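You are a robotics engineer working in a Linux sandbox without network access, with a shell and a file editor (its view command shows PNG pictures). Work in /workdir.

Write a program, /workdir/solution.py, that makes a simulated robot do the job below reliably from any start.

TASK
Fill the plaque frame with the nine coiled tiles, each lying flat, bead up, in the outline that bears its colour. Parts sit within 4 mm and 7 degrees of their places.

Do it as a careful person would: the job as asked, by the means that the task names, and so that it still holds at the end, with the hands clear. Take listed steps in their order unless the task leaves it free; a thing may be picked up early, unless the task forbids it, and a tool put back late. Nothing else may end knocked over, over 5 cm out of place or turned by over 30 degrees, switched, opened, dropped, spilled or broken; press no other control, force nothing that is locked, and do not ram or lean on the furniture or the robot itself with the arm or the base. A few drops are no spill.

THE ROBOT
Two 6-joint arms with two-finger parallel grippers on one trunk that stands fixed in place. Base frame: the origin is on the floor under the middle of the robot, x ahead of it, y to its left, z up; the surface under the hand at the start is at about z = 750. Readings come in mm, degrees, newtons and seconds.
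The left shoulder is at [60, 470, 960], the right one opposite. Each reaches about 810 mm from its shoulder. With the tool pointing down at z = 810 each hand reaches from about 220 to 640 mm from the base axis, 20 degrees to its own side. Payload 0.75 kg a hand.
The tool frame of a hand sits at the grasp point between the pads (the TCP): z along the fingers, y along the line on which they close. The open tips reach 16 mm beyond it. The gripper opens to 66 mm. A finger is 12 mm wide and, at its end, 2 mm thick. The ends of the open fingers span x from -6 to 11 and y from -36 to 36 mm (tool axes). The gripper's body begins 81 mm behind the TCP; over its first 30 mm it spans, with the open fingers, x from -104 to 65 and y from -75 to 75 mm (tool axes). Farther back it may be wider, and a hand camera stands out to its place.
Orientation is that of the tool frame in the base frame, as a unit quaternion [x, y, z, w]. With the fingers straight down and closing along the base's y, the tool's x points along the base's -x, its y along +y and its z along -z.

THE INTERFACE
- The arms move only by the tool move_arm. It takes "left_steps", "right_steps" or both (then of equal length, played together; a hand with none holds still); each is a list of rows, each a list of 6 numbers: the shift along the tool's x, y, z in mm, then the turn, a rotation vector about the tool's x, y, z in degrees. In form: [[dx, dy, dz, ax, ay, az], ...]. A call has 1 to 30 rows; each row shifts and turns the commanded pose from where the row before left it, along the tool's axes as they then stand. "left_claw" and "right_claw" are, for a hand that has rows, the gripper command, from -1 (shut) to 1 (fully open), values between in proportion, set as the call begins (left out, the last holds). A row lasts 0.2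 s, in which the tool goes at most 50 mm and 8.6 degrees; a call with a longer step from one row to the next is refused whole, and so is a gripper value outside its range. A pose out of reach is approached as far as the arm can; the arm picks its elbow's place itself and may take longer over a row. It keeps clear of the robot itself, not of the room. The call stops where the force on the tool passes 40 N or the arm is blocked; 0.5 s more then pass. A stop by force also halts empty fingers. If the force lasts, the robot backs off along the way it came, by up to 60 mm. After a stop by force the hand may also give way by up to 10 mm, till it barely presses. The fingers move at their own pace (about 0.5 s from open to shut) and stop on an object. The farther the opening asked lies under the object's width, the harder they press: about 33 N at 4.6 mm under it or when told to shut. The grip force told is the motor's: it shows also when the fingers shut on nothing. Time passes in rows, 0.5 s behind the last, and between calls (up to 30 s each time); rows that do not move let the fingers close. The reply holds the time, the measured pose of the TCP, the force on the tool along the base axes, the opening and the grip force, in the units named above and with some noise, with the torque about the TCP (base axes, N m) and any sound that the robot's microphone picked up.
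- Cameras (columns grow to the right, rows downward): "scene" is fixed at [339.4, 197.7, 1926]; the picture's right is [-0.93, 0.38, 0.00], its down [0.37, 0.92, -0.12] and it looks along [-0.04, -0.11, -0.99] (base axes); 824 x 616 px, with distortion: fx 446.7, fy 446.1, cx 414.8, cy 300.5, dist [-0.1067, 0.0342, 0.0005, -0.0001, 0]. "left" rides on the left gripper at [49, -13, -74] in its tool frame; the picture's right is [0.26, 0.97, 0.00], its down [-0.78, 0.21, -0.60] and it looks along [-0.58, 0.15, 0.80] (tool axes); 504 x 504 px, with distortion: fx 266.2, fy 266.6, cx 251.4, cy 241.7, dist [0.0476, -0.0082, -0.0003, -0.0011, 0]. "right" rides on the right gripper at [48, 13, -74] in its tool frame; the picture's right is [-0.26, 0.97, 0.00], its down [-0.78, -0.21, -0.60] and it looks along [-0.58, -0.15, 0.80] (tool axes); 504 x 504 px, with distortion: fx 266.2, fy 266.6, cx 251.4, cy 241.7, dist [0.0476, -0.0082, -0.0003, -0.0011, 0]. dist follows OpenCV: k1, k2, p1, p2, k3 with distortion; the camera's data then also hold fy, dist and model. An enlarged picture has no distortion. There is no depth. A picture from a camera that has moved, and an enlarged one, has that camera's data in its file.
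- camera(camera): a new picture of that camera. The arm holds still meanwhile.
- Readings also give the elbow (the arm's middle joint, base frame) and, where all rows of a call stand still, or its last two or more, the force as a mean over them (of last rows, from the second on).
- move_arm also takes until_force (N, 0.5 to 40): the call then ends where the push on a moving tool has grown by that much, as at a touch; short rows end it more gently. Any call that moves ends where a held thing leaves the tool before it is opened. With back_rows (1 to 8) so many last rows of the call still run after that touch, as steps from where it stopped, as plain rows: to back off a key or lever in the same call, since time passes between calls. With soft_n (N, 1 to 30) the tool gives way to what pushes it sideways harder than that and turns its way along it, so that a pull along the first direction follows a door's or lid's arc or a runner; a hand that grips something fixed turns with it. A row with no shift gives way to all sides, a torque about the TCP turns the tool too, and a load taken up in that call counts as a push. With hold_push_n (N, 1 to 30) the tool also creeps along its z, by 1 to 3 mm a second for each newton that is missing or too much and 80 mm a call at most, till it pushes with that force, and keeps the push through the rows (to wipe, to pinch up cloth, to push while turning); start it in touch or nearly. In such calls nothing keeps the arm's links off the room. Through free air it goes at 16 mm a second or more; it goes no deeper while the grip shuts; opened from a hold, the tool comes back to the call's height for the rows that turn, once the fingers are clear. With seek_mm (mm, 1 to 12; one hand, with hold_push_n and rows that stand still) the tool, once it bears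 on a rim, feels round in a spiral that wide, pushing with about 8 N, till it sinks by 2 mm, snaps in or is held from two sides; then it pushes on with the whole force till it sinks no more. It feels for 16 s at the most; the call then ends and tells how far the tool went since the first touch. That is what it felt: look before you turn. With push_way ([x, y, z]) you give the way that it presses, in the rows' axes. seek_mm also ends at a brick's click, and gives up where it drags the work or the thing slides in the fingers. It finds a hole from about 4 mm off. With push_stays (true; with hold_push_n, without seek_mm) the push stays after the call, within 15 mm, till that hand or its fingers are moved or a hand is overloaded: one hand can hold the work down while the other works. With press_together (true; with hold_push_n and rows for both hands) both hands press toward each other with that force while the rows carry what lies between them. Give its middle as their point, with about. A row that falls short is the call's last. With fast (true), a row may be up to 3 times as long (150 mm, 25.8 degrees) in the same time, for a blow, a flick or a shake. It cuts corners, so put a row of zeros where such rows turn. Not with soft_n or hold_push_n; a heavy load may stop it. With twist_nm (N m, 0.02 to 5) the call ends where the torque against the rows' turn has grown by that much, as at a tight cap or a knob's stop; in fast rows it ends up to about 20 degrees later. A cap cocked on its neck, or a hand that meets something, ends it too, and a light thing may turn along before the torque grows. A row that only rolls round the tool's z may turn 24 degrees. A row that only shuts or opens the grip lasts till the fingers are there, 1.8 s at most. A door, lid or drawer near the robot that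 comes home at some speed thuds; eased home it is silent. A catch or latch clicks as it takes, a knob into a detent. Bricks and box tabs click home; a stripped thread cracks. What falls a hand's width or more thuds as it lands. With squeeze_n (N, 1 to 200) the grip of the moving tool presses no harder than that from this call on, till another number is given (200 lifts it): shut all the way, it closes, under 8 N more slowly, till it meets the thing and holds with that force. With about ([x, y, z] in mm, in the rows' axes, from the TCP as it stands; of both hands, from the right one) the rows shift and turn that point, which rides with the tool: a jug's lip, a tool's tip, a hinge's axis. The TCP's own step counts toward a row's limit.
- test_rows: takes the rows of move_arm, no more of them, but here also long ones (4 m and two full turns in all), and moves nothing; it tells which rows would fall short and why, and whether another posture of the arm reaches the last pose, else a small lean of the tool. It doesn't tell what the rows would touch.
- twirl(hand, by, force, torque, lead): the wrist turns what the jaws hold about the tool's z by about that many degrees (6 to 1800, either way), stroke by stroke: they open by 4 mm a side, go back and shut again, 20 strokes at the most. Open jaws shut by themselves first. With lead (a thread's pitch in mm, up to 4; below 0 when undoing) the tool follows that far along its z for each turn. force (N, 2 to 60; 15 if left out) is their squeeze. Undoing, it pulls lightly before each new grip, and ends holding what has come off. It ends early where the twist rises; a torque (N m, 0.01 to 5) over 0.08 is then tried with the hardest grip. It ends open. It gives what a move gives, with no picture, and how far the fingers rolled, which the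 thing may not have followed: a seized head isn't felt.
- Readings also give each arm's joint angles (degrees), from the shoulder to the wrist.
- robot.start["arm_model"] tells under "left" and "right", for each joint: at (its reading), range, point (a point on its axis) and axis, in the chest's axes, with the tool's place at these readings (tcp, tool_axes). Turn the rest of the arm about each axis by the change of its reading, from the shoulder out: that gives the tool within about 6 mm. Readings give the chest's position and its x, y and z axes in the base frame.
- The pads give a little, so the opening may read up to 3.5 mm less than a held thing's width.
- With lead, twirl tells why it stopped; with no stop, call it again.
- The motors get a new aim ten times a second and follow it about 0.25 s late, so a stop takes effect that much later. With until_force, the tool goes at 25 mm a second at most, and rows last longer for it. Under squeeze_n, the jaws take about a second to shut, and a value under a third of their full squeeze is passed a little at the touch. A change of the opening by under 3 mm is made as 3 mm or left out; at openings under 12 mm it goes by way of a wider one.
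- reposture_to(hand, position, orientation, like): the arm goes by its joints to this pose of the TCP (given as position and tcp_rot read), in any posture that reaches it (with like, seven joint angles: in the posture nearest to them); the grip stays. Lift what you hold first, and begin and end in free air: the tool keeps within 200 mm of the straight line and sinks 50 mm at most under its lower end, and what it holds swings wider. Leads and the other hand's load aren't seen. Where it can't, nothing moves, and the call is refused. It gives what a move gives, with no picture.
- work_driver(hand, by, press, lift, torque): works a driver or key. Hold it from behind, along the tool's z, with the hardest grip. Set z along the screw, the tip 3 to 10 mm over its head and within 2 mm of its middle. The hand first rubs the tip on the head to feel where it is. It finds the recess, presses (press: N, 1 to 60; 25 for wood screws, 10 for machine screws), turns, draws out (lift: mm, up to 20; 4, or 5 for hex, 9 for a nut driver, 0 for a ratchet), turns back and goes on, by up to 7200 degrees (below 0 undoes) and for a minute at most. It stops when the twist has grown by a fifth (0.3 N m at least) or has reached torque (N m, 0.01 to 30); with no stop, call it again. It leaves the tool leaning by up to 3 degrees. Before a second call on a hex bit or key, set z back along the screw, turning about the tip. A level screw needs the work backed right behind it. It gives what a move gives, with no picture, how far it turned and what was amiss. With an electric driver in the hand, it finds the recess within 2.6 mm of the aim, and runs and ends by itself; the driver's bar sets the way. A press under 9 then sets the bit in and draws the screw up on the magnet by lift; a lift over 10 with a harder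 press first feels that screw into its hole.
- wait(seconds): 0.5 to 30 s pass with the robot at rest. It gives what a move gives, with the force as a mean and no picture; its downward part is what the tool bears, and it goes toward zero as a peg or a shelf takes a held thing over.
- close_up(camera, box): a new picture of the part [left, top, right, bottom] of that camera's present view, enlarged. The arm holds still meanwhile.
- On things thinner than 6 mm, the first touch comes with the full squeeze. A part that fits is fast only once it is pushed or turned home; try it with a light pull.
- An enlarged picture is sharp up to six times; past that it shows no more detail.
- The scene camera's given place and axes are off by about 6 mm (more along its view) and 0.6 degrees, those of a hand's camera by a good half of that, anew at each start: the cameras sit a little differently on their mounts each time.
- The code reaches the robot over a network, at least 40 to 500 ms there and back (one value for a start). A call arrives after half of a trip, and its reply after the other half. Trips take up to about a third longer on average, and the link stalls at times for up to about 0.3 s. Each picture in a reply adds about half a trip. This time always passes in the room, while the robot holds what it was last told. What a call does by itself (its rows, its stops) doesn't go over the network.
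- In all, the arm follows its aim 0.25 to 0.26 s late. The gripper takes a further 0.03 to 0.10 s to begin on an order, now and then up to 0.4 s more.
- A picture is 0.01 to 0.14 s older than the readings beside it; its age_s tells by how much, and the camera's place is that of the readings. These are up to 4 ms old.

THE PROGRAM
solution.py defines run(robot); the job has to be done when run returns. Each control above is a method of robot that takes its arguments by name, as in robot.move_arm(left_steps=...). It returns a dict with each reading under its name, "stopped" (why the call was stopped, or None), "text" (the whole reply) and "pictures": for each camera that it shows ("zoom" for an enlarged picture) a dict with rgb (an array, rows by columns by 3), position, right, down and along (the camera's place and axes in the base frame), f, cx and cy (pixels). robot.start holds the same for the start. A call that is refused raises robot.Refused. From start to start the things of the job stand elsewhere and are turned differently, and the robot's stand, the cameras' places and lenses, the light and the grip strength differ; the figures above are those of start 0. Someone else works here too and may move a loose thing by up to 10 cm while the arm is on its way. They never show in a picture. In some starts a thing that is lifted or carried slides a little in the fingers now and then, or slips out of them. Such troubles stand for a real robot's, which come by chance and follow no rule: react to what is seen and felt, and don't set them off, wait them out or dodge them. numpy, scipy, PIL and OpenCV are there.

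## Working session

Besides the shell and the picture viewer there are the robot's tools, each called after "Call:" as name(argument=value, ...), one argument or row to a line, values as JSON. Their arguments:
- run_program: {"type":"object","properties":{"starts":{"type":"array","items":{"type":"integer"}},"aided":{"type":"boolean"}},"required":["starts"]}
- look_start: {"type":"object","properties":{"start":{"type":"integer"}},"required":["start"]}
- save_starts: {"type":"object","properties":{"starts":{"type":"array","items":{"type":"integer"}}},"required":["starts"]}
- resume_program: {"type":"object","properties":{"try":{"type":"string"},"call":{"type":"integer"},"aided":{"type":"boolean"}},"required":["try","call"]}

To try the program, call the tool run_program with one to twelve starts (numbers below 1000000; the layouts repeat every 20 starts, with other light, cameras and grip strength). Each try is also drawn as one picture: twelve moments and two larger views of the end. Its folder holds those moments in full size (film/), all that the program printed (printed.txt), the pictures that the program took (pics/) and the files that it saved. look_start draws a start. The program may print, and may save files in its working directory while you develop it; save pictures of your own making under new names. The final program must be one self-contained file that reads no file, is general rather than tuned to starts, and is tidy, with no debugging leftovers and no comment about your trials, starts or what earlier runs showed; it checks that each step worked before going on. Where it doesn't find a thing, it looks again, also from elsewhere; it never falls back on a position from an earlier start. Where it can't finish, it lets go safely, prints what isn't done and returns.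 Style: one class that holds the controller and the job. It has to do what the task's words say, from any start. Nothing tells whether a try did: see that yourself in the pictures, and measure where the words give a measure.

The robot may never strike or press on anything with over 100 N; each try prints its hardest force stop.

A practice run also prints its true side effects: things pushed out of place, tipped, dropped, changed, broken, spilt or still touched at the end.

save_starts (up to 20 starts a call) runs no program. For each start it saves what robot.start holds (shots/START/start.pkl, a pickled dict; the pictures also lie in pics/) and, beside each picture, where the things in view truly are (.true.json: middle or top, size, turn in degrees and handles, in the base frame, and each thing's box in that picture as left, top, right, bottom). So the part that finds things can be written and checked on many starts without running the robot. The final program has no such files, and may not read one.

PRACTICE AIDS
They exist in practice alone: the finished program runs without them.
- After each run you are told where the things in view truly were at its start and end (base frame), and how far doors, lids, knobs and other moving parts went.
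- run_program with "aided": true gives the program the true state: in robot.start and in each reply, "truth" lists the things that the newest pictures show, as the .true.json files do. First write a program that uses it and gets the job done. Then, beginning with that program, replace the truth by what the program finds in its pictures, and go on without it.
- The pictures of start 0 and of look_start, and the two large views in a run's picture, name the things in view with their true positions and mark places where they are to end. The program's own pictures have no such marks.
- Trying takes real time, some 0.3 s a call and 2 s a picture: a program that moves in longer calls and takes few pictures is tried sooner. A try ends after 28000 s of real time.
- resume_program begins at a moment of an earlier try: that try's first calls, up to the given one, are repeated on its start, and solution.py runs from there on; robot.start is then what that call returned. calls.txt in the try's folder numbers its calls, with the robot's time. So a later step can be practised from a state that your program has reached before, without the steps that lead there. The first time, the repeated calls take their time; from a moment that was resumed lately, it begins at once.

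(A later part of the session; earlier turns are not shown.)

```bash
cd /workdir && wc -l src/*.py && cat src/a_geometry.py src/c_arm.py
```

```text
  174 src/a_geometry.py
  486 src/b_vision.py
  195 src/c_arm.py
  616 src/d_job.py
   77 src/z_debug.py
 1548 total
"""Fills the plaque frame with the nine coiled tiles.

Lengths are in mm, angles in degrees, and poses are 4 x 4 matrices.
"""
from collections import namedtuple
from contextlib import suppress
from functools import lru_cache
from types import SimpleNamespace

import cv2
import numpy as np
from numpy.linalg import inv as inverse
from scipy.optimize import minimize
from scipy.spatial import ConvexHull
from scipy.spatial.transform import Rotation

# The plaque, in its own axes: the origin is in the middle of its floor.
MESH = np.array([[(-92.8, 68.8), (-19.8, 68.8), (21.9, 68.8), (92.8, 68.8)],
                 [(-92.8, 29.8), (-37.8, 16.7), (39.0, 30.7), (92.8, 13.7)],
                 [(-92.8, -11.9), (-23.8, -30.1), (24.0, -16.0), (92.8, -33.1)],
                 [(-92.8, -68.8), (-41.7, -68.8), (39.9, -68.8), (92.8, -68.8)]])
COLOURS = ("beige", "purple", "pink", "blue", "red", "white", "brown", "yellow", "green")
PAPER = np.array([92.1, 68.1])        # half sizes of the printed sheet,
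WALLS = np.array([93.5, 69.5])        # of the opening
OUTSIDE = np.array([105.5, 81.5])     # and of the whole frame
RIM = 8.0
SPREAD = 0.5                          # the outer tiles lie so far outward, to leave room for the inner ones
TABLE_Z, FLOOR_Z, BOARD_Z = 750.0, 758.0, 758.0

# A tile, in its own axes: the origin is on its underside, under the bead.
INSET = 0.55                          # by so much it is smaller than its outline
THICKNESS, HEIGHT, BEAD_WIDTH = 8.0, 25.0, 14.0
BEAD = np.array([0, 0, (THICKNESS + HEIGHT) / 2])
CORD_Z, CORD_PITCH, CORD_FIRST = 7.0, 2.5, 1.25

Tile = namedtuple("Tile", "colour home corners normals offsets")


# ---------------------------------------------------------------- geometry

def pose(position=(0, 0, 0), turn=(0, 0, 0)):
    """The pose with this position and this rotation vector."""
    result = np.eye(4)
    result[:3, :3] = cv2.Rodrigues(np.radians(np.asarray(turn, float)))[0]
    result[:3, 3] = position
    return result


def flat_pose(x, y, z, yaw):
    return pose((x, y, z), (0, 0, yaw))


def apply(matrix, points):
    return np.asarray(points, float) @ matrix[:3, :3].T + matrix[:3, 3]


def turn_of(matrix):
    return np.degrees(Rotation.from_matrix(matrix[:3, :3]).as_rotvec())


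def yaw_of(matrix):
    return np.degrees(np.arctan2(matrix[1, 0] - matrix[0, 1], matrix[0, 0] + matrix[1, 1]))


def tilt_of(matrix):
    return np.degrees(np.arccos(np.clip(matrix[2, 2], -1, 1)))


def difference(goal, now):
    """The shift and the turn from one pose to another, in the axes that both are given in."""
    return np.r_[goal[:3, 3] - now[:3, 3], turn_of(goal @ inverse(now))]


def moved(matrix, change):
    """A pose after a shift and a turn about its own origin, both in the axes that it is given in."""
    result = pose(turn=change[3:]) @ matrix
    result[:3, 3] = matrix[:3, 3] + change[:3]
    return result


def raised(matrix, height):
    return pose((0, 0, height)) @ matrix


def distance(first, second):
    """How far apart two poses lie, seen from above."""
    return np.linalg.norm(first[:2, 3] - second[:2, 3])


def levelled(matrix, z):
    return flat_pose(*matrix[:2, 3], z, yaw_of(matrix))


def at_height(points, z):
    return np.concatenate([points, np.full(points.shape[:-1] + (1,), z)], -1)


def unit(vectors):
    return vectors / np.linalg.norm(vectors, axis=-1, keepdims=True)


def make_tile(index):
    """The tile that belongs in one outline of the plaque."""
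    row, column = divmod(index, 3)
    cell = MESH[[row + 1, row + 1, row, row], [column, column + 1, column + 1, column]]
    following = np.roll(cell, -1, 0)
    areas = cell[:, 0] * following[:, 1] - cell[:, 1] * following[:, 0]
    home = areas @ (cell + following) / (3 * areas.sum())
    normals = unit(following - cell) @ np.array([[0, 1], [-1, 0]])
    offsets = (normals * (cell - home)).sum(1) + INSET
    corners = np.array([np.linalg.solve(normals[[i - 1, i]], offsets[[i - 1, i]]) for i in range(4)])
    return Tile(COLOURS[index], home, corners, normals, offsets)


TILES = {colour: make_tile(index) for index, colour in enumerate(COLOURS)}


def insets(tile, points):
    """How far points in a tile's plane lie inside each of its four edges."""
    return points[..., :2] @ tile.normals.T - tile.offsets


def outline(tile, place):
    return apply(place, at_height(tile.corners, 0.0))


def gap(tile, place, other, other_place):
    """The width of the gap between two tiles; it is below zero where they overlap."""
    relative = inverse(place) @ other_place
    return max((-insets(tile, outline(other, relative))).min(0).max(),
               (-insets(other, outline(tile, inverse(relative)))).min(0).max())


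def walls_at(tile):
    """Toward which side, along x and y, a tile's outline borders on a wall."""
    return np.sign(tile.home) * (np.abs(tile.home) > 20)


def home_of(tile, spread=0.0):
    """A tile's place in the plaque, moved toward its walls by spread."""
    return flat_pose(*(tile.home + spread * walls_at(tile)), 0, 0)


def off_plaque(plaque, points, margin):
    """Which points lie beside the plaque by more than a margin."""
    return (np.abs(apply(inverse(plaque), points)[..., :2]) > OUTSIDE + margin).any(-1)


def lies_flat(place):
    """Whether a tile at a pose in the plaque rests on its floor."""
    return tilt_of(place) < 3.8 and place[2, 3] < 3.5


def wall_gaps(tile, place):
    return WALLS - np.abs(outline(tile, place)[:, :2]).max(0)


def room(tile, place, laid):
    """The narrowest gap between a tile at a pose in the plaque and the walls or the tiles laid."""
    return min([*wall_gaps(tile, place), *(gap(tile, place, TILES[colour], other) for colour, other in laid.items())])


def roomiest_seat(tile, laid):
    """The pose in the plaque that leaves a tile most room beside those laid, the walls and those to come."""
    def crowding(change):
        place = home_of(tile, SPREAD) @ flat_pose(*change[:2], 0, change[2])
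        gaps = list(wall_gaps(tile, place) + 0.7)
        gaps += [gap(tile, place, other, laid.get(other.colour, home_of(other, SPREAD)))
                 for other in TILES.values() if other is not tile]
        return 0.5 * np.logaddexp.reduce(-2 * np.array(gaps)) + 0.05 * change @ change

    change = minimize(crowding, np.zeros(3), method="Nelder-Mead",
                      options={"initial_simplex": 0.6 * np.eye(4, 3), "xatol": 0.03, "fatol": 0.01}).x
    return home_of(tile, SPREAD) @ flat_pose(*change[:2], 0, change[2])

# ---------------------------------------------------------------- the arms

Chain = namedtuple("Chain", "points axes angles tool")
JOINTS = [0, 1, 3, 4, 5, 6]           # the third of the seven readings is no joint
DOWN = pose(turn=(0, 180, 0))
FULL_OPENING = 66.0
ERROR_SIZES = np.array([1.0, 1.5, 1.5, 2.5, 2.5, 2.5, 10, 10, 5, 1.0, 1.0, 0.3])


def make_chain(model, chest):
    tool = np.eye(4)
    tool[:3, :3] = Rotation.from_matrix(np.transpose(model["tool_axes"])).as_matrix()
    tool[:3, 3] = model["tcp"]
    return Chain(apply(chest, model["point"])[JOINTS], unit(np.array(model["axis"])[JOINTS]) @ chest[:3, :3].T,
                 np.array(model["at"])[JOINTS], chest @ tool)


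def forward(chain, joints):
    """The tool's pose, a point on each joint's axis, and the axes."""
    link, points, axes = np.eye(4), [], []
    for point, axis, angle in zip(chain.points, chain.axes, joints - chain.angles):
        points.append(apply(link, point))
        axes.append(link[:3, :3] @ axis)
        hinge = pose(turn=angle * axis)
        hinge[:3, 3] = point - hinge[:3, :3] @ point
        link = link @ hinge
    return link @ chain.tool, np.array(points), np.array(axes)


def levers(points, axes, place):
    """How a place shifts and turns for each degree about each axis."""
    return np.c_[np.radians(np.cross(axes, place - points)), axes].T


def solve_joints(chain, goal, joints):
    """The joint angles near the given ones that bring the tool to a pose."""
    for _ in range(60):
        tool, points, axes = forward(chain, joints)
        miss, jacobian = difference(goal, tool), levers(points, axes, tool[:3, 3])
        if np.abs(miss).max() < 1e-3:
            break
        step = np.linalg.solve(jacobian.T @ jacobian + 1e-3 * np.eye(6), jacobian.T @ miss)
        joints = joints + step * min(1, 15 / np.abs(step).max())
    return joints


def half_turns(angle):
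    return (angle + 180) % 360 - 180


def bearing(chain, position):
    x, y = (position - chain.points[1])[:2]
    return np.degrees(np.arctan2(y, x))


def to_stance(chain, tool):
    """A downward tool pose as position, lean about x and y, and roll away from the arm's own bearing."""
    upright = tool @ DOWN
    axis = np.cross((0, 0, 1), upright[:3, 2])
    lean = axis * tilt_of(upright) / (np.linalg.norm(axis) + 1e-12)
    return np.r_[tool[:3, 3], lean[:2], half_turns(yaw_of(upright) - bearing(chain, tool[:3, 3]))]


def from_stance(chain, stance):
    yaw = stance[5] + bearing(chain, stance[:3])
    return pose(stance[:3], (*stance[3:5], 0)) @ flat_pose(0, 0, 0, yaw) @ DOWN


def route(chain, start, goal, step=30.0, turn=7.0):
    """Poses along the straight way between two downward poses, on which the wrist keeps within its roll."""
    first, last = to_stance(chain, start), to_stance(chain, goal)
    count = 1
    while True:
        poses = [from_stance(chain, stance) for stance in np.linspace(first, last, count + 1)]
        rows = np.array(rows_through(poses))
        excess = max(np.linalg.norm(rows[:, :3], axis=1).max() / step, np.linalg.norm(rows[:, 3:], axis=1).max() / turn)
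        if excess <= 1:
            return poses[1:]
        count = int(count * excess) + 1


def rows_through(poses):
    steps = [inverse(before) @ after for before, after in zip(poses, poses[1:])]
    return [[*map(float, step[:3, 3]), *map(float, turn_of(step))] for step in steps]


def make_arm(name, start):
    """What is known about one arm.

    Its errors are six joint offsets, a shift of its foot and a bend of its hand.
    Its lag is how far the joints trail their command on the way down.
    """
    chest = pose(start["chest position"])
    chest[:3, :3] = Rotation.from_matrix(np.transpose(start["chest axes"])).as_matrix()
    chain = make_chain(start["arm_model"][name], chest)
    mount = inverse(read_pose(start, name)) @ make_view(start["pictures"][name]).camera
    return SimpleNamespace(name=name, side=np.sign(chain.points[0, 1]), chain=chain, mount=mount, eye=mount,
                           errors=np.zeros(12), covariance=np.diag(ERROR_SIZES ** 2), lag=np.zeros(6),
                           joints=chain.angles, tool=chain.tool, command=read_pose(start, name),
                           opening=FULL_OPENING, held=None, is_calibrated=False)


def read_pose(reply, name):
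    tool = pose(reply[f"{name}_position"])
    tool[:3, :3] = Rotation.from_quat(reply[f"{name}_tcp_rot"]).as_matrix()
    return tool


def true_tool(arm):
    """Where the fingers are, as far as the arm's errors are known."""
    return pose(arm.errors[6:9]) @ forward(arm.chain, arm.joints + arm.errors[:6])[0] @ pose(turn=arm.errors[9:])


def command_for(arm, goal):
    """The pose to command so that the fingers come to the goal."""
    goal = pose(-arm.errors[6:9]) @ goal @ pose(turn=-arm.errors[9:])
    seed = np.array([-bearing(arm.chain, goal[:3, 3]), 30, 80, 0, 70, to_stance(arm.chain, goal)[5]])
    return forward(arm.chain, solve_joints(arm.chain, goal, seed) - arm.errors[:6] + arm.lag)[0]


def hand_view(arm, picture):
    """A picture of an arm's camera, placed by what is known of the arm's errors."""
    view = make_view(picture)
    camera = arm.tool @ arm.eye @ inverse(forward(arm.chain, arm.joints)[0] @ arm.mount) @ view.camera
    return view._replace(camera=camera, hand=(inverse(arm.eye), arm.opening))


def learn_errors(arm, seen, known, doubt):
    """Corrects the arm's errors by a known thing that its camera sees; gives where it is seen then."""
    tool, (_, points, axes) = arm.tool, forward(arm.chain, arm.joints + arm.errors[:6])
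    jacobian = np.c_[levers(points, axes, seen[:3, 3]), np.eye(6, 3), levers(tool[:3, 3], tool[:3, :3].T, seen[:3, 3])]
    miss, covariance = difference(known, seen), arm.covariance + np.diag((0.05 * ERROR_SIZES) ** 2)
    trust = np.linalg.inv(jacobian @ covariance @ jacobian.T + np.diag(np.square(doubt)))
    if miss @ trust @ miss < 30:
        gain = covariance @ jacobian.T @ trust
        arm.errors, arm.covariance = arm.errors + gain @ miss, covariance - gain @ jacobian @ covariance
        arm.tool = true_tool(arm)
    return arm.tool @ inverse(tool) @ seen


# ---------------------------------------------------------------- ways to hold a tile

GRIP_POINT = np.array([2.3, 0.0, 10.3])       # where the bead's middle lies between the pads
BODY = np.array([(-104, 35, -81), (-104, -35, -81), (68, 35, -70), (68, -35, -70),
                 (25, 75, -81), (25, -75, -81), (-40, 75, -81), (-40, -75, -81)])
LEANS = np.repeat([0, 8, -8, 15, -15, 22, -22, 29, -29], 36)
GRASPS = np.array([flat_pose(*BEAD, 10 * index) @ pose(turn=(0, lean, 0)) @ DOWN
                   @ pose(-GRIP_POINT) for index, lean in enumerate(LEANS)])
HOPELESS = 60.0


def squash(view):
    """How the fingers' squeeze narrows the tile that they hold, as a mapping of the base frame."""
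    return tool_in(view) @ np.diag([1, np.clip(view.hand[1] / 13, 0.75, 1), 1, 1]) @ inverse(tool_in(view))


def strain(arm, tools):
    """How awkward each of these tool poses is for an arm."""
    shoulder = arm.chain.points[1] + arm.errors[6:9]
    wrists = tools[:, :3, 3] - np.linalg.norm(arm.chain.tool[:3, 3] - arm.chain.points[4]) * tools[:, :3, 2] - shoulder
    stretch, reach = np.linalg.norm(wrists + (0, 0, 50), axis=1), np.linalg.norm(tools[:, :2, 3] - shoulder[:2], axis=1)
    yaws = np.arctan2(-tools[:, 1, 0] - tools[:, 0, 1], tools[:, 1, 1] - tools[:, 0, 0])
    roll = np.abs(half_turns(np.degrees(yaws - np.arctan2(wrists[:, 1], wrists[:, 0]))))
    body = tools[:, None, 0, :3] @ BODY.T
    nearest, farthest = tools[:, 0, 3] + body.min((1, 2)), tools[:, 0, 3] + body.max((1, 2))
    return ((np.maximum(stretch - 535, 0) / 20) ** 2 + HOPELESS * (stretch > 578) + (np.maximum(reach - 590, 0) / 20) ** 2
            + (np.maximum(roll - 135, 0) / 15) ** 2 + HOPELESS * (roll > 160)
            + (np.maximum(184 - nearest, 0) / 5) ** 2
            + np.maximum(body.max((1, 2)) - 70, 0) / 8 * np.clip((farthest - 380) / 60, 0, 1)
            + (np.degrees(np.arccos(-np.clip(tools[:, 2, 2], -1, 1))) / 13) ** 2)


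def blindness(tile):
    """For each grasp, how little of the plaque the hand's camera sees while the tile is set in, and how aslant."""
    marks = grid(*PAPER, 0.0, 8.0).reshape(-1, 3) - (*tile.home, 0)
    ahead, aside = GRASPS[:, :3, 0] @ marks.T, GRASPS[:, :3, 1] @ marks.T
    seen = (ahead > 5) & (ahead < 70) & (np.abs(aside) < 95) & (insets(tile, marks).min(1) < -5)
    return (np.maximum(90 - seen.sum(1), 0) / 30) ** 2 + (np.maximum(-LEANS - 8, 0) / 7) ** 2


def clear_spots(view, plaque, places, ground):
    """Places beside the plaque and the tiles, and how rough they look. They lie between points known to be on the table."""
    step, centre = 4.0, flat_pose(380, 0, BOARD_Z, 0)
    plane = grid(220, 400, 0.0, step)
    image = cv2.medianBlur(np.log(sample(view, centre, plane) + 20).astype(np.float32), 3)
    edges = cv2.morphologyEx(image, cv2.MORPH_GRADIENT, np.ones((3, 3))).max(-1)
    roughness = cv2.dilate(edges, cv2.getStructuringElement(cv2.MORPH_ELLIPSE, (19, 19)))[12:-12:2, 12:-12:2]
    points = apply(centre, plane[12:-12:2, 12:-12:2])
    sides = ConvexHull(np.array(ground)[:, :2]).equations
    free = off_plaque(plaque, points, 46) & (points[..., :2] @ sides[:, :2].T + sides[:, 2] < 0).all(-1)
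    for place in places:
        free &= np.linalg.norm(points[..., :2] - place[:2, 3], axis=-1) > 88
    return points[free], np.minimum(roughness[free] / 0.12, 3.3) ** 2
```

```bash
cd /workdir && cat src/d_job.py
```

```text
# ---------------------------------------------------------------- the job

TRAVEL_Z = 862.0
SLANT = np.array([0.16, 0.25, 1.0])   # outward, around and up: on this line no joint has to turn back
CREEP = 0.4                           # so far the arm goes on around its foot when it leaves that line
WIDE = 38.0                           # the opening with which the fingers pass the bead
LOOSE = (20, 20, 6, 8, 8, 15)         # doubts about a pose: that of a tile on the table,
FLAT = (20, 20, 0.2, 0.1, 0.1, 15)    # and that of a thing known to lie flat
GOOD_FIT = 0.6
RELAY_COST = 6.0
SHIFT_ONLY = np.array([1, 1, 1, 0, 0, 0])
MOST_STEPS, MOST_TRIES, MOST_SEARCHES, MOST_AUDITS = 80, 8, 3, 6


class Setback(Exception):
    """A step has failed, and the robot has to look again."""


class PlaqueFiller:
    """Finds the plaque and the tiles, and sets the tiles in one by one under the hand cameras' eyes."""

    def __init__(self, robot):
        self.robot = robot
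        self.troubles = (Setback, robot.Refused)
        self.arms = [make_arm(name, robot.start) for name in ("left", "right")]
        self.scene = make_view(robot.start["pictures"]["scene"])
        self.scene_shift = np.eye(4)
        self.plaque = self.rim_look = self.dot_hues = None
        self.places = {}              # the tiles whose poses are known
        self.laid = {}                # those of them that lie flat in the plaque, in its axes
        self.ground = []              # points that are known to lie on the table
        self.tries = dict.fromkeys(COLOURS, 0)
        self.searches = self.audits = 0
        self.needs_survey, self.needs_audit = True, False
        self.note(robot.start)

    def run(self):
        for _ in range(MOST_STEPS):
            try:
                if not self.advance():
                    break
            except self.troubles as trouble:
                print(f"Setback: {trouble}.")
                self.recover()
        with suppress(*self.troubles):
            self.park()
        if self.plaque is None:
            print("The plaque was not found.")
        left_over = self.unfinished()
        print(f"Not in place: {', '.join(left_over)}." if left_over else "All nine tiles lie in their outlines.")

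    def advance(self):
        """Takes stock and does what is to be done next; tells whether there was anything."""
        for arm in self.arms:
            if arm.held:
                raise Setback(f"the {arm.name} hand still holds the {arm.held[0]} tile")
            if not arm.is_calibrated:
                self.calibrate(arm)
        self.check()
        wanted = self.wanted()
        if wanted:
            self.tries[wanted[0]] += 1
            self.needs_audit = True
            self.bring(wanted[0])
        elif len(self.places) < len(TILES) and self.searches < MOST_SEARCHES:
            self.searches += 1
            self.needs_survey = True
            self.scout()
        elif self.needs_audit and self.audits < MOST_AUDITS:
            self.audits += 1
            self.audit()
        else:
            return False
        return True

    def unfinished(self):
        def in_place(colour):
            miss = difference(self.laid[colour], home_of(TILES[colour]))
            return np.hypot(*miss[:2]) < 3.3 and abs(miss[5]) < 5

        return [colour for colour in COLOURS if colour not in self.laid or not in_place(colour)]

    def astray(self):
        """The tiles that lie on the plaque but not flat in it, as (tile, pose in its axes)."""
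        held = [arm.held[0] for arm in self.arms if arm.held]
        return [(TILES[colour], inverse(self.plaque) @ place) for colour, place in self.places.items()
                if colour not in (*self.laid, *held) and not off_plaque(self.plaque, place[:3, 3], 25)]

    def wanted(self):
        """The tiles to move: first what is amiss on the plaque, then the corners, the sides and the middle."""
        def rank(colour):
            place = self.places[colour]
            return (off_plaque(self.plaque, place[:3, 3], 25), colour in self.laid,
                    -np.count_nonzero(walls_at(TILES[colour])), distance(place, self.plaque))

        wanted = sorted((colour for colour in self.unfinished()
                         if colour in self.places and self.tries[colour] < MOST_TRIES), key=rank)
        if wanted:
            tile = TILES[wanted[0]]
            others = {colour: place for colour, place in self.laid.items() if colour != tile.colour}
            if room(tile, roomiest_seat(tile, others), others) < -0.3:
                nearest = min(others, key=lambda colour: gap(tile, home_of(tile, SPREAD), TILES[colour], others[colour]))
                if self.tries[nearest] < MOST_TRIES / 2:
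                    wanted.insert(0, nearest)
        return wanted

    # ------------------------------------------------------------ moving

    def note(self, reply):
        for arm in self.arms:
            angles = np.array(reply[f"{arm.name}_joint angles"])[JOINTS]
            arm.joints = solve_joints(arm.chain, read_pose(reply, arm.name), angles)
            arm.tool, arm.opening = true_tool(arm), reply[f"{arm.name}_grip_width"]

    def follow(self, arm, poses, opening=None):
        """Commands the arm through poses in the terms of its readings."""
        grip = {} if opening is None else {f"{arm.name}_claw": 2 * opening / FULL_OPENING - 1}
        for first in range(0, len(poses), 30):
            part = poses[first:first + 30]
            reply = self.robot.move_arm(**{f"{arm.name}_steps": rows_through([arm.command, *part])}, **grip)
            self.note(reply)
            arm.command = part[-1]
            stopped = reply["stopped"] or ("short" in reply["text"] and "out of reach")
            if stopped:
                arm.command = read_pose(reply, arm.name)
            if arm.held and arm.opening < 6:
                colour, arm.held = arm.held[0], None
                self.forget(colour)
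                raise Setback(f"the {colour} tile slipped out of the fingers")
            if stopped:
                raise Setback(f"the {arm.name} arm was stopped ({stopped})")

    def synchronize(self, arm):
        """Gives the arm a known commanded pose, since the rows only tell changes of it."""
        goal = raised(forward(arm.chain, arm.joints)[0], 10)
        with suppress(self.robot.Refused):
            self.note(self.robot.reposture_to(
                hand=arm.name, position=goal[:3, 3].tolist(), like=np.insert(arm.joints, 2, 0).tolist(),
                orientation=Rotation.from_matrix(goal[:3, :3]).as_quat().tolist()))
            arm.command = goal

    def go(self, arm, *goals, opening=None):
        poses = [arm.command]
        for goal in goals:
            poses += route(arm.chain, poses[-1], command_for(arm, goal))
        self.follow(arm, poses[1:], opening)

    def shift(self, arm, change):
        self.follow(arm, route(arm.chain, arm.command, moved(arm.command, change)))

    def grip(self, arm, opening):
        self.follow(arm, [arm.command] * 3, opening)

    def lift(self, arm, z=TRAVEL_Z - 8):
        """Rises straight to a height: the first row takes up the friction of the joints that turn back."""
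        reach = np.linalg.norm((arm.tool[:3, 3] - arm.chain.points[1])[:2])
        joints = solve_joints(arm.chain, arm.command, arm.joints) - (0, reach / 260, 0.6, 0, -0.5, 0)
        start = forward(arm.chain, joints)[0]
        self.follow(arm, [start, *route(arm.chain, start, raised(start, max(z - arm.tool[2, 3], 0)), step=12)])

    def slanted(self, arm, goal, height):
        """The pose at a height above the goal on the slant that leads down to it."""
        return pose(apply(flat_pose(0, 0, 0, bearing(arm.chain, goal[:3, 3])), height * SLANT)) @ goal

    def travel(self, arm, goal, height, opening=None):
        """Goes over everything on the boards, and down the slant to a height above the goal."""
        over = self.slanted(arm, goal, max(TRAVEL_Z - goal[2, 3], height + 25))
        self.go(arm, over, self.slanted(arm, goal, height), opening=opening)
        arm.lag = np.clip(solve_joints(arm.chain, arm.command, arm.joints) - arm.joints, -2.5, 2.5)

    def miss(self, arm, goal, height):
        """The shift and the turn that bring a tile in the hand from where it is to a height over its goal."""
        tile = arm.held[1] if arm.held else pose(GRIP_POINT)
        return difference(self.slanted(arm, goal, height) @ tile, arm.tool @ tile)

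    def is_near(self, arm, goal, height, length, angle):
        miss = self.miss(arm, goal, height)
        return np.hypot(*miss[:2]) < length and np.linalg.norm(miss[3:]) < angle

    def steer(self, arm, goal, height, turn=False):
        """One step down the slant that makes up for where the arm has got to."""
        change = difference(self.slanted(arm, goal, height), arm.tool)
        if not turn or np.linalg.norm(change[3:]) < 0.45:
            change = self.miss(arm, goal, height) * SHIFT_ONLY
        self.shift(arm, change)

    def touch_down(self, arm, goal):
        """Lowers the held tile straight toward the goal; gives how far above it something bears the tile."""
        change = self.miss(arm, goal, 0)
        change[:3] += apply(flat_pose(0, 0, 0, bearing(arm.chain, goal[:3, 3])), (0, CREEP, 0))
        self.follow(arm, [moved(arm.command, change * (1, 1, share, 0, 0, 0)) for share in (0.1, 0.4, 0.7, 1)])
        press = -self.miss(arm, goal, 0)[2]
        if press > 4.5:
            self.shift(arm, np.array([0, 0, min(press - 2, 12), 0, 0, 0]))
        return press

    def rest(self, arm, y=520, yaw=0):
        self.go(arm, flat_pose(330, y * arm.side, 900, yaw) @ DOWN)

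    def is_parked(self, arm):
        return arm.tool[0, 3] < 200 and arm.tool[2, 3] > 1000 and abs(arm.tool[1, 3]) > 700

    def park(self):
        """Swings both arms away from the table."""
        for arm in self.arms:
            if not self.is_parked(arm):
                self.go(arm, flat_pose(360, 470 * arm.side, 1050, 0) @ DOWN,
                        flat_pose(110, 765 * arm.side, 1050, 80 * arm.side) @ DOWN)

    def unpark(self, arm):
        if self.is_parked(arm):
            self.go(arm, flat_pose(360, 470 * arm.side, 1000, 0) @ DOWN)

    def recover(self):
        """Gets the hands empty and out of the way."""
        for arm in self.arms:
            for attempt in range(5):
                with suppress(*self.troubles):
                    self.retreat(arm, choosy=attempt < 2)
                    break

    def retreat(self, arm, choosy):
        if arm.held and not choosy and (arm.tool @ arm.held[1])[2, 3] < FLOOR_Z + RIM + 4:
            self.let_go(arm, arm.tool @ arm.held[1])
        if not arm.held and arm.opening < WIDE - 5:
            self.grip(arm, WIDE)
        if arm.tool[2, 3] < TRAVEL_Z - 25:
            self.lift(arm)
        if not self.is_parked(arm):
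            self.synchronize(arm)
            self.rest(arm)
        if arm.held:
            self.set_down(arm, self.spot_aside(arm) if choosy else levelled(self.places[arm.held[0]], BOARD_Z))

    # ------------------------------------------------------------ looking from afar

    def scene_view(self, picture):
        view = make_view(picture)
        return view._replace(camera=self.scene_shift @ view.camera)

    def overview(self):
        self.scene = self.scene_view(self.robot.camera(camera="scene")["pictures"]["scene"])
        return self.scene

    def zoom(self, centre, radius, arm=None):
        """An enlarged picture of the table around the origin of a pose, by the scene camera or by an arm's."""
        whole = self.look(arm) if arm else self.scene
        size = np.array(whole.rgb.shape[1::-1])
        ring = project(whole, pose(centre[:3, 3]), [(radius, 0, 0), (0, radius, 0), (-radius, 0, 0), (0, -radius, 0)])
        half = size * np.clip(np.linalg.norm(ring - ring.mean(0), axis=1).max() / size[1], 1 / 12, 1 / 2)
        middle = np.clip(ring.mean(0), half, size - half)
        box = np.r_[middle - half, middle + half].round().astype(int).tolist()
        picture = self.robot.close_up(camera=arm.name if arm else "scene", box=box)["pictures"]["zoom"]
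        return hand_view(arm, picture) if arm else self.scene_view(picture)

    def check(self):
        """Measures the plaque and the tiles in it, and looks for whatever has got lost."""
        if self.plaque is not None and self.inspect():
            self.park()
            for name in self.inspect():
                self.forget(name)
        if self.needs_survey:
            self.survey()

    def forget(self, colour):
        self.places.pop(colour, None)
        self.laid.pop(colour, None)
        self.needs_survey = True

    def survey(self):
        """Looks from above for whatever is not found yet, with the arms out of the way."""
        self.park()
        if self.plaque is None:
            self.find_plaque(bright_rectangles(self.overview(), 5))
        for radius in (190, 135) if self.plaque is not None else ():
            spacing = 1.25 * radius
            lattice = [flat_pose(x, y, BOARD_Z, 0) for x in np.arange(170 + spacing / 2, 640, spacing)
                       for y in np.arange(-540 + spacing / 2, 860, spacing)]
            lattice.sort(key=lambda place: abs(place[0, 3] - self.plaque[0, 3]) + distance(place, self.plaque) / 4)
            for centre in lattice:
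                self.find_tiles(centre, radius)
        self.needs_survey = False

    def scout(self):
        """Looks over the table with the hand cameras for what the scene camera has not found."""
        rectangles = []
        for arm in self.arms:
            self.unpark(arm)
            for y in (620, 450, 280, 110) if arm.side > 0 else (-400, -230, -60):
                if len(self.places) < len(TILES):
                    self.go(arm, flat_pose(290, y, 1000, 0) @ DOWN)
                if self.plaque is None:
                    rectangles += bright_rectangles(self.look(arm), 1)
                for x in (290, 450) if self.plaque is not None else ():
                    self.find_tiles(flat_pose(x, y, BOARD_Z, 0), 135, arm)
            self.park()
        self.find_plaque(rectangles)

    def find_plaque(self, guesses):
        for guess in guesses:
            view = self.zoom(guess, 150)
            yaws = [half + yaw for half in (0, 180) for yaw in range(-10, 11, 2)]
            place = search_plaque(view, guess, [], 30, yaws)[0]
            for _ in range(2):
                fit = refine(view, place, [], edges=lambda frame, reach: paper_marks(view, frame, [], reach),
                             doubt=(20, 20, 15, 0.2, 0.2, 15))
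                place = fit.pose
            if fit.score > 0.4:
                self.scene_shift = pose((0, 0, FLOOR_Z - place[2, 3]))
                self.plaque = levelled(place, FLOOR_Z)
                self.ground += list(apply(place, at_height(OUTSIDE * ((1, 1), (1, -1), (-1, 1), (-1, -1)), 0.0)))
                self.rim_look = rim_profiles(view, place, 0)[2]
< truncated lines 314-315 >
...}
                return

    def find_tiles(self, centre, radius, arm=None):
        if len(self.places) < len(TILES):
            view = self.zoom(centre, radius, arm)
            for matches in spot_tiles(view, centre[:2, 3], radius):
                self.identify(view, matches)

    def identify(self, view, matches):
        """Takes a patch of cord for the tile whose shape and colour it has, if there is one."""
        def likeness(colour, fit):
            hue = hue_at(view, fit.pose, cord_points(TILES[colour])[0])
            return fit.score - 0.15 * np.linalg.norm(hue - self.dot_hues[colour])

        likeliest = sorted(TILES, key=lambda colour: -likeness(colour, matches[colour]))[:4]
        if any(distance(matches[likeliest[0]].pose, place) < 20 for place in self.places.values()):
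            return
        found = []
        for colour in (colour for colour in likeliest if colour not in self.laid):
            for half in (0, 180):
                fit = fit_tile(view, TILES[colour], matches[colour].pose @ flat_pose(0, 0, 0, half), 8, 8, doubt=LOOSE)
                if fit.score > 0.7 and fit.support > 80:
                    found.append((likeness(colour, fit), colour, fit))
            if any(fit.score > 0.8 for *_, fit in found):
                break
        if found:
            _, colour, fit = max(found, key=lambda item: item[0])
            self.places[colour] = fit.pose
            self.ground.append(fit.pose[:3, 3])

    def inspect(self):
        """Measures the plaque and the tiles in it from above; gives the names of what does not show."""
        guess, laid = self.plaque, [(TILES[colour], local) for colour, local in self.laid.items()]

        def edges(frame, width):
            cover = [(tile, frame @ local) for tile, local in laid + self.astray()]
            return join_marks([paper_marks(view, frame, cover, width), rim_marks(view, frame, self.rim_look, width)])

        for far in (False, True):
            if far:
                guess = search_plaque(self.zoom(guess, 220), guess, laid, 120, range(-45, 46, 3))[0]
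            view = self.zoom(guess, 135)
            fit = refine(view, search_plaque(view, guess, laid, 12, range(-4, 5))[0], [], edges=edges, doubt=FLAT)
            if fit.score > 0.4:
                break
        else:
            return ["plaque"]
        self.plaque, unseen = levelled(fit.pose, FLOOR_Z), []
        for tile, local in laid:
            found = fit_tile(view, tile, self.plaque @ local, 5, 4, doubt=FLAT)
            if found.score > 0.5:
                self.places[tile.colour] = found.pose
                self.laid[tile.colour] = levelled(inverse(self.plaque) @ found.pose, 0)
            else:
                unseen.append(tile.colour)
        return unseen

    # ------------------------------------------------------------ looking from close by

    def calibrate(self, arm):
        """Learns where the camera sits on the hand from where it sees the fingertips against several backgrounds."""
        self.synchronize(arm)
        views = []
        for y in (520, 400, 280):
            for yaw in (60, 20, -20, -60):
                self.rest(arm, y, yaw * arm.side)
                views.append(self.look(arm))
            shift, score = find_fingertips(views)
            if score > 0.55:
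                break
        arm.eye, arm.is_calibrated = pose(-shift) @ arm.eye, True
        self.rest(arm)

    def look(self, arm):
        return hand_view(arm, self.robot.camera(camera=arm.name)["pictures"][arm.name])

    def see_tile(self, view, colour, guess, reach):
        """The pose of a tile that lies under the open hand."""
        for start, turn in ((guess, 12), (levelled(guess, guess[2, 3]), 32)):
            fit = fit_tile(view, TILES[colour], start, reach, turn)
            if fit.score > GOOD_FIT and fit.support > 40:
                return fit.pose
        self.forget(colour)
        raise Setback(f"the {colour} tile is not where it was")

    def see_held(self, arm, view):
        """Brings up to date how the tile sits in the fingers; it has tipped there only if that shows clearly."""
        (colour, local), tool = arm.held, tool_in(view)
        view, tile = view._replace(camera=inverse(squash(view)) @ view.camera), TILES[colour]
        fit = fit_held(view, tile, tool @ local, 0.3)
        if fit.score < 0.76:
            guess = fit.pose
            if fit.score < 0.5:
                guess = fit_tile(view, tile, tool @ local, 8, 36, doubt=(5, 3, 3, 8, 8, 30)).pose
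            tipped = fit_held(view, tile, guess, 8)
            fit = tipped if tipped.score > fit.score + 0.06 else fit
        if fit.score < 0.52:
            raise Setback(f"the {colour} tile does not sit in the fingers as it should")
        arm.held = colour, inverse(tool) @ fit.pose

    def see_plaque(self, view, covers, guess, reach):
        """The plaque's pose, by its printed lines and the tiles in it; covers are tiles over it, as (tile, pose)."""
        laid = [(TILES[colour], local) for colour, local in self.laid.items()]
        covers = covers + [(tile, guess @ local) for tile, local in self.astray()]

        def edges(frame, width):
            return paper_marks(view, frame, covers + [(tile, frame @ local) for tile, local in laid], width)

        place = search_plaque(view, guess, laid, reach, range(-6, 7, 2), covers)[0] if reach else guess
        fit = refine(view, place, laid, covers, edges, guess,
                     (20, 20, 6, 3, 3, 10) if reach else (1, 1, 1, 0.5, 0.5, 0.5))
        if fit.score < 0.5 or fit.support < 15:
            raise Setback("the plaque is not where it was")
        return fit.pose

    def see_both(self, arm, plaque, reach):
        """Looks at the held tile and the plaque under it; gives the plaque's pose."""
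        view = self.look(arm)
        self.see_held(arm, view)
        colour, local = arm.held
        return self.see_plaque(view, [(TILES[colour], squash(view) @ tool_in(view) @ local)], plaque, reach)

    def audit(self):
        """Looks at the plaque aslant, between the open fingers, for tiles that do not lie flat."""
        arm = self.arms[0]
        self.unpark(arm)
        self.go(arm, flat_pose(*self.plaque[:2, 3] + (0, 165), 960, -90) @ DOWN, opening=FULL_OPENING)
        view = self.zoom(self.plaque, 135, arm)
        plaque = self.see_plaque(view, [], self.plaque, 40)
        for colour, local in list(self.laid.items()):
            others = [(TILES[other], plaque @ spot) for other, spot in self.laid.items() if other != colour]
            fit = fit_tile(view, TILES[colour], plaque @ local, 3, 4, others, doubt=(5, 5, 3, 8, 8, 8))
            local = inverse(plaque) @ fit.pose
            if fit.score > GOOD_FIT and fit.support > 40 and not lies_flat(local):
                print(f"The {colour} tile does not lie flat.")
                self.places[colour] = self.plaque @ local
                del self.laid[colour]
        self.needs_audit = False
        self.rest(arm)

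    # ------------------------------------------------------------ planning

    def reachable(self, arm, tools):
        poses = [arm.command]
        for tool in tools:
            over = raised(tool, TRAVEL_Z - tool[2, 3])
            for goal in (over, tool, over):
                poses += route(arm.chain, poses[-1], command_for(arm, goal), step=300, turn=70)
        return "short" not in self.robot.test_rows(**{f"{arm.name}_steps": rows_through(poses[:31])})["text"]

    def options(self, colour):
        """Ways to move a tile on, the best first, as (cost, arm, grasp, spot); with no spot it goes to its outline."""
        tile = TILES[colour]
        takes = [strain(arm, self.places[colour] @ GRASPS) for arm in self.arms]
        seats = [2.5 * strain(arm, self.plaque @ home_of(tile) @ GRASPS) + blindness(tile) for arm in self.arms]
        options = [(cost, arm, grasp, None) for arm, take, seat in zip(self.arms, takes, seats)
                   for cost, grasp in zip(take + seat, GRASPS)]
        if min(option[0] for option in options) > RELAY_COST:
            for spot, roughness in self.relay_spots(colour):
                stops = [strain(arm, spot @ GRASPS) for arm in self.arms]
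                onward = min((stop + seat).min() for stop, seat in zip(stops, seats))
                for arm, take, stop in zip(self.arms, takes, stops):
                    best = (take + stop).argmin()
                    options.append((take[best] + stop[best] + onward + roughness + RELAY_COST, arm, GRASPS[best], spot))
        return sorted((option for option in options if option[0] < HOPELESS), key=lambda option: option[0])

    def relay_spots(self, colour):
        """Free places for a tile that both hands reach, as (pose, roughness)."""
        others = [place for other, place in self.places.items() if other != colour]
        points, roughness = clear_spots(self.overview(), self.plaque, others, self.ground)
        stretch = np.max([np.linalg.norm((points - arm.chain.points[1])[:, :2], axis=1) for arm in self.arms], 0)
        best = np.argsort(roughness + (np.maximum(stretch - 530, 0) / 22) ** 2)[:8]
        return [(flat_pose(*points[index], yaw), roughness[index]) for index in best for yaw in range(0, 360, 20)]

    def spot_aside(self, arm):
        """Where to lay the held tile down: where it was taken, unless that is on the plaque or awkward."""
        self.inspect()
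        colour, local = arm.held
        origin = levelled(self.places[colour], BOARD_Z)
        spots = [(origin, -5 if off_plaque(self.plaque, origin[:3, 3], 40) else HOPELESS), *self.relay_spots(colour)]
        costs = strain(arm, np.array([spot @ inverse(local) for spot, _ in spots])) + [cost for _, cost in spots]
        return spots[costs.argmin()][0]

    def plan(self, colour):
        for _, arm, grasp, spot in self.options(colour)[:25]:
            goal = self.plaque @ home_of(TILES[colour]) if spot is None else spot
            if self.reachable(arm, [self.places[colour] @ grasp, goal @ grasp]):
                return arm, grasp, spot
        raise Setback(f"no hand can bring the {colour} tile to its outline")

    # ------------------------------------------------------------ handling tiles

    def bring(self, colour):
        arm, grasp, spot = self.plan(colour)
        self.unpark(arm)
        self.pick(arm, colour, grasp)
        if spot is None:
            self.seat(arm)
        else:
            self.set_down(arm, spot)

    def pick(self, arm, colour, grasp):
        """Takes a tile by its bead and lifts it."""
        known = place = self.places[colour]
        for _ in range(6):
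            self.travel(arm, place @ grasp, 45, WIDE)
            place = learn_errors(arm, self.see_tile(self.look(arm), colour, place, 40), known, (3, 3, 5, 4, 4, 1.5))
            if not self.is_near(arm, place @ grasp, 45, 8, 6):
                continue
            self.steer(arm, place @ grasp, 30, turn=True)
            self.steer(arm, place @ grasp, 17)
            place = self.see_tile(self.look(arm), colour, place, 6)
            self.steer(arm, place @ grasp, 8)
            self.steer(arm, place @ grasp, 0)
            local = inverse(arm.tool) @ place
            if (np.abs(apply(local, BEAD) - GRIP_POINT) < (2.5, 3.5, 2.5)).all():
                break
            self.lift(arm)
        else:
            raise Setback(f"the fingers did not get to the {colour} bead")
        self.laid.pop(colour, None)
        self.grip(arm, 0)
        if not 8 < arm.opening < 19:
            self.forget(colour)
            raise Setback(f"the fingers did not close on the {colour} bead")
        local[1, 3] -= apply(local, BEAD)[1]
        arm.held = colour, local
        self.lift(arm)

    def seat(self, arm):
        """Lowers the held tile into its outline, again and again if it catches on a wall or a neighbour."""
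        colour, plaque, caught = arm.held[0], self.plaque, 0
        tile = TILES[colour]
        aim = best = roomiest_seat(tile, self.laid)

        def goal(height=RIM):
            return raised(plaque @ aim @ inverse(arm.held[1]), height)

        for attempt in range(12):
            self.travel(arm, goal(), 35)
            plaque = self.see_both(arm, plaque, 35)
            if attempt == 0:
                plaque = learn_errors(arm, plaque, self.plaque, (2, 2, 1.5, 0.5, 0.5, 0.7))
            if not self.is_near(arm, goal(), 35, 4 + attempt, 3 + attempt / 2):
                continue
            self.steer(arm, goal(), 22, turn=True)
            self.steer(arm, goal(), 11)
            plaque = self.see_both(arm, plaque, 0)
            self.steer(arm, goal(), 6)
            self.steer(arm, goal(), 1.5)
            miss = self.miss(arm, goal(), 1.5)
            if np.hypot(*miss[:2]) < 1.2 + 0.1 * attempt and abs(miss[5]) < 1.2 + 0.1 * attempt:
                self.touch_down(arm, goal(1))
                view = self.look(arm)
                self.see_held(arm, view)
                landed = inverse(plaque) @ tool_in(view) @ arm.held[1]
                if outline(tile, landed)[:, 2].max() < 5:
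                    self.let_go(arm, self.plaque @ landed)
                    self.confirm(arm, colour, plaque, landed)
                    return
                caught += 1
                if caught == 4:
                    break
                aim = moved(aim, 0.5 * np.clip(difference(best, landed), -2, 2) * (1, 1, 0, 0, 0, 0))
            self.lift(arm, goal(45)[2, 3])
        raise Setback(f"the {colour} tile does not go in")

    def confirm(self, arm, colour, plaque, landed):
        """Makes sure that a tile that has been let go lies flat on the plaque's floor."""
        local = inverse(plaque) @ self.see_tile(self.look(arm), colour, plaque @ landed, 6)
        self.places[colour] = self.plaque @ local
        if not lies_flat(local):
            raise Setback(f"the {colour} tile does not lie flat")
        self.laid[colour] = levelled(local, 0)
        self.rest(arm)

    def set_down(self, arm, spot):
        """Lays the held tile on the table or on a board, and sees where it has come to lie."""
        colour, local = arm.held
        goal = spot @ inverse(local)
        self.travel(arm, goal, 35)
        self.steer(arm, goal, 20, turn=True)
        self.steer(arm, goal, 9)
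        if not any(self.touch_down(arm, raised(goal, -depth)) > 2.5 for depth in (1, 6, 11, 16, 21)):
            raise Setback(f"nothing bears the {colour} tile")
        place = arm.tool @ local
        self.let_go(arm, levelled(place, place[2, 3]))
        self.rest(arm)
        fit = fit_tile(self.zoom(spot, 0), TILES[colour], self.places[colour], 25, 20, doubt=LOOSE)
        self.places[colour] = fit.pose
        if fit.score < 0.5:
            self.forget(colour)

    def let_go(self, arm, place):
        self.places[arm.held[0]], arm.held = place, None
        self.grip(arm, WIDE)
        self.lift(arm)


def run(robot):
    PlaqueFiller(robot).run()
```

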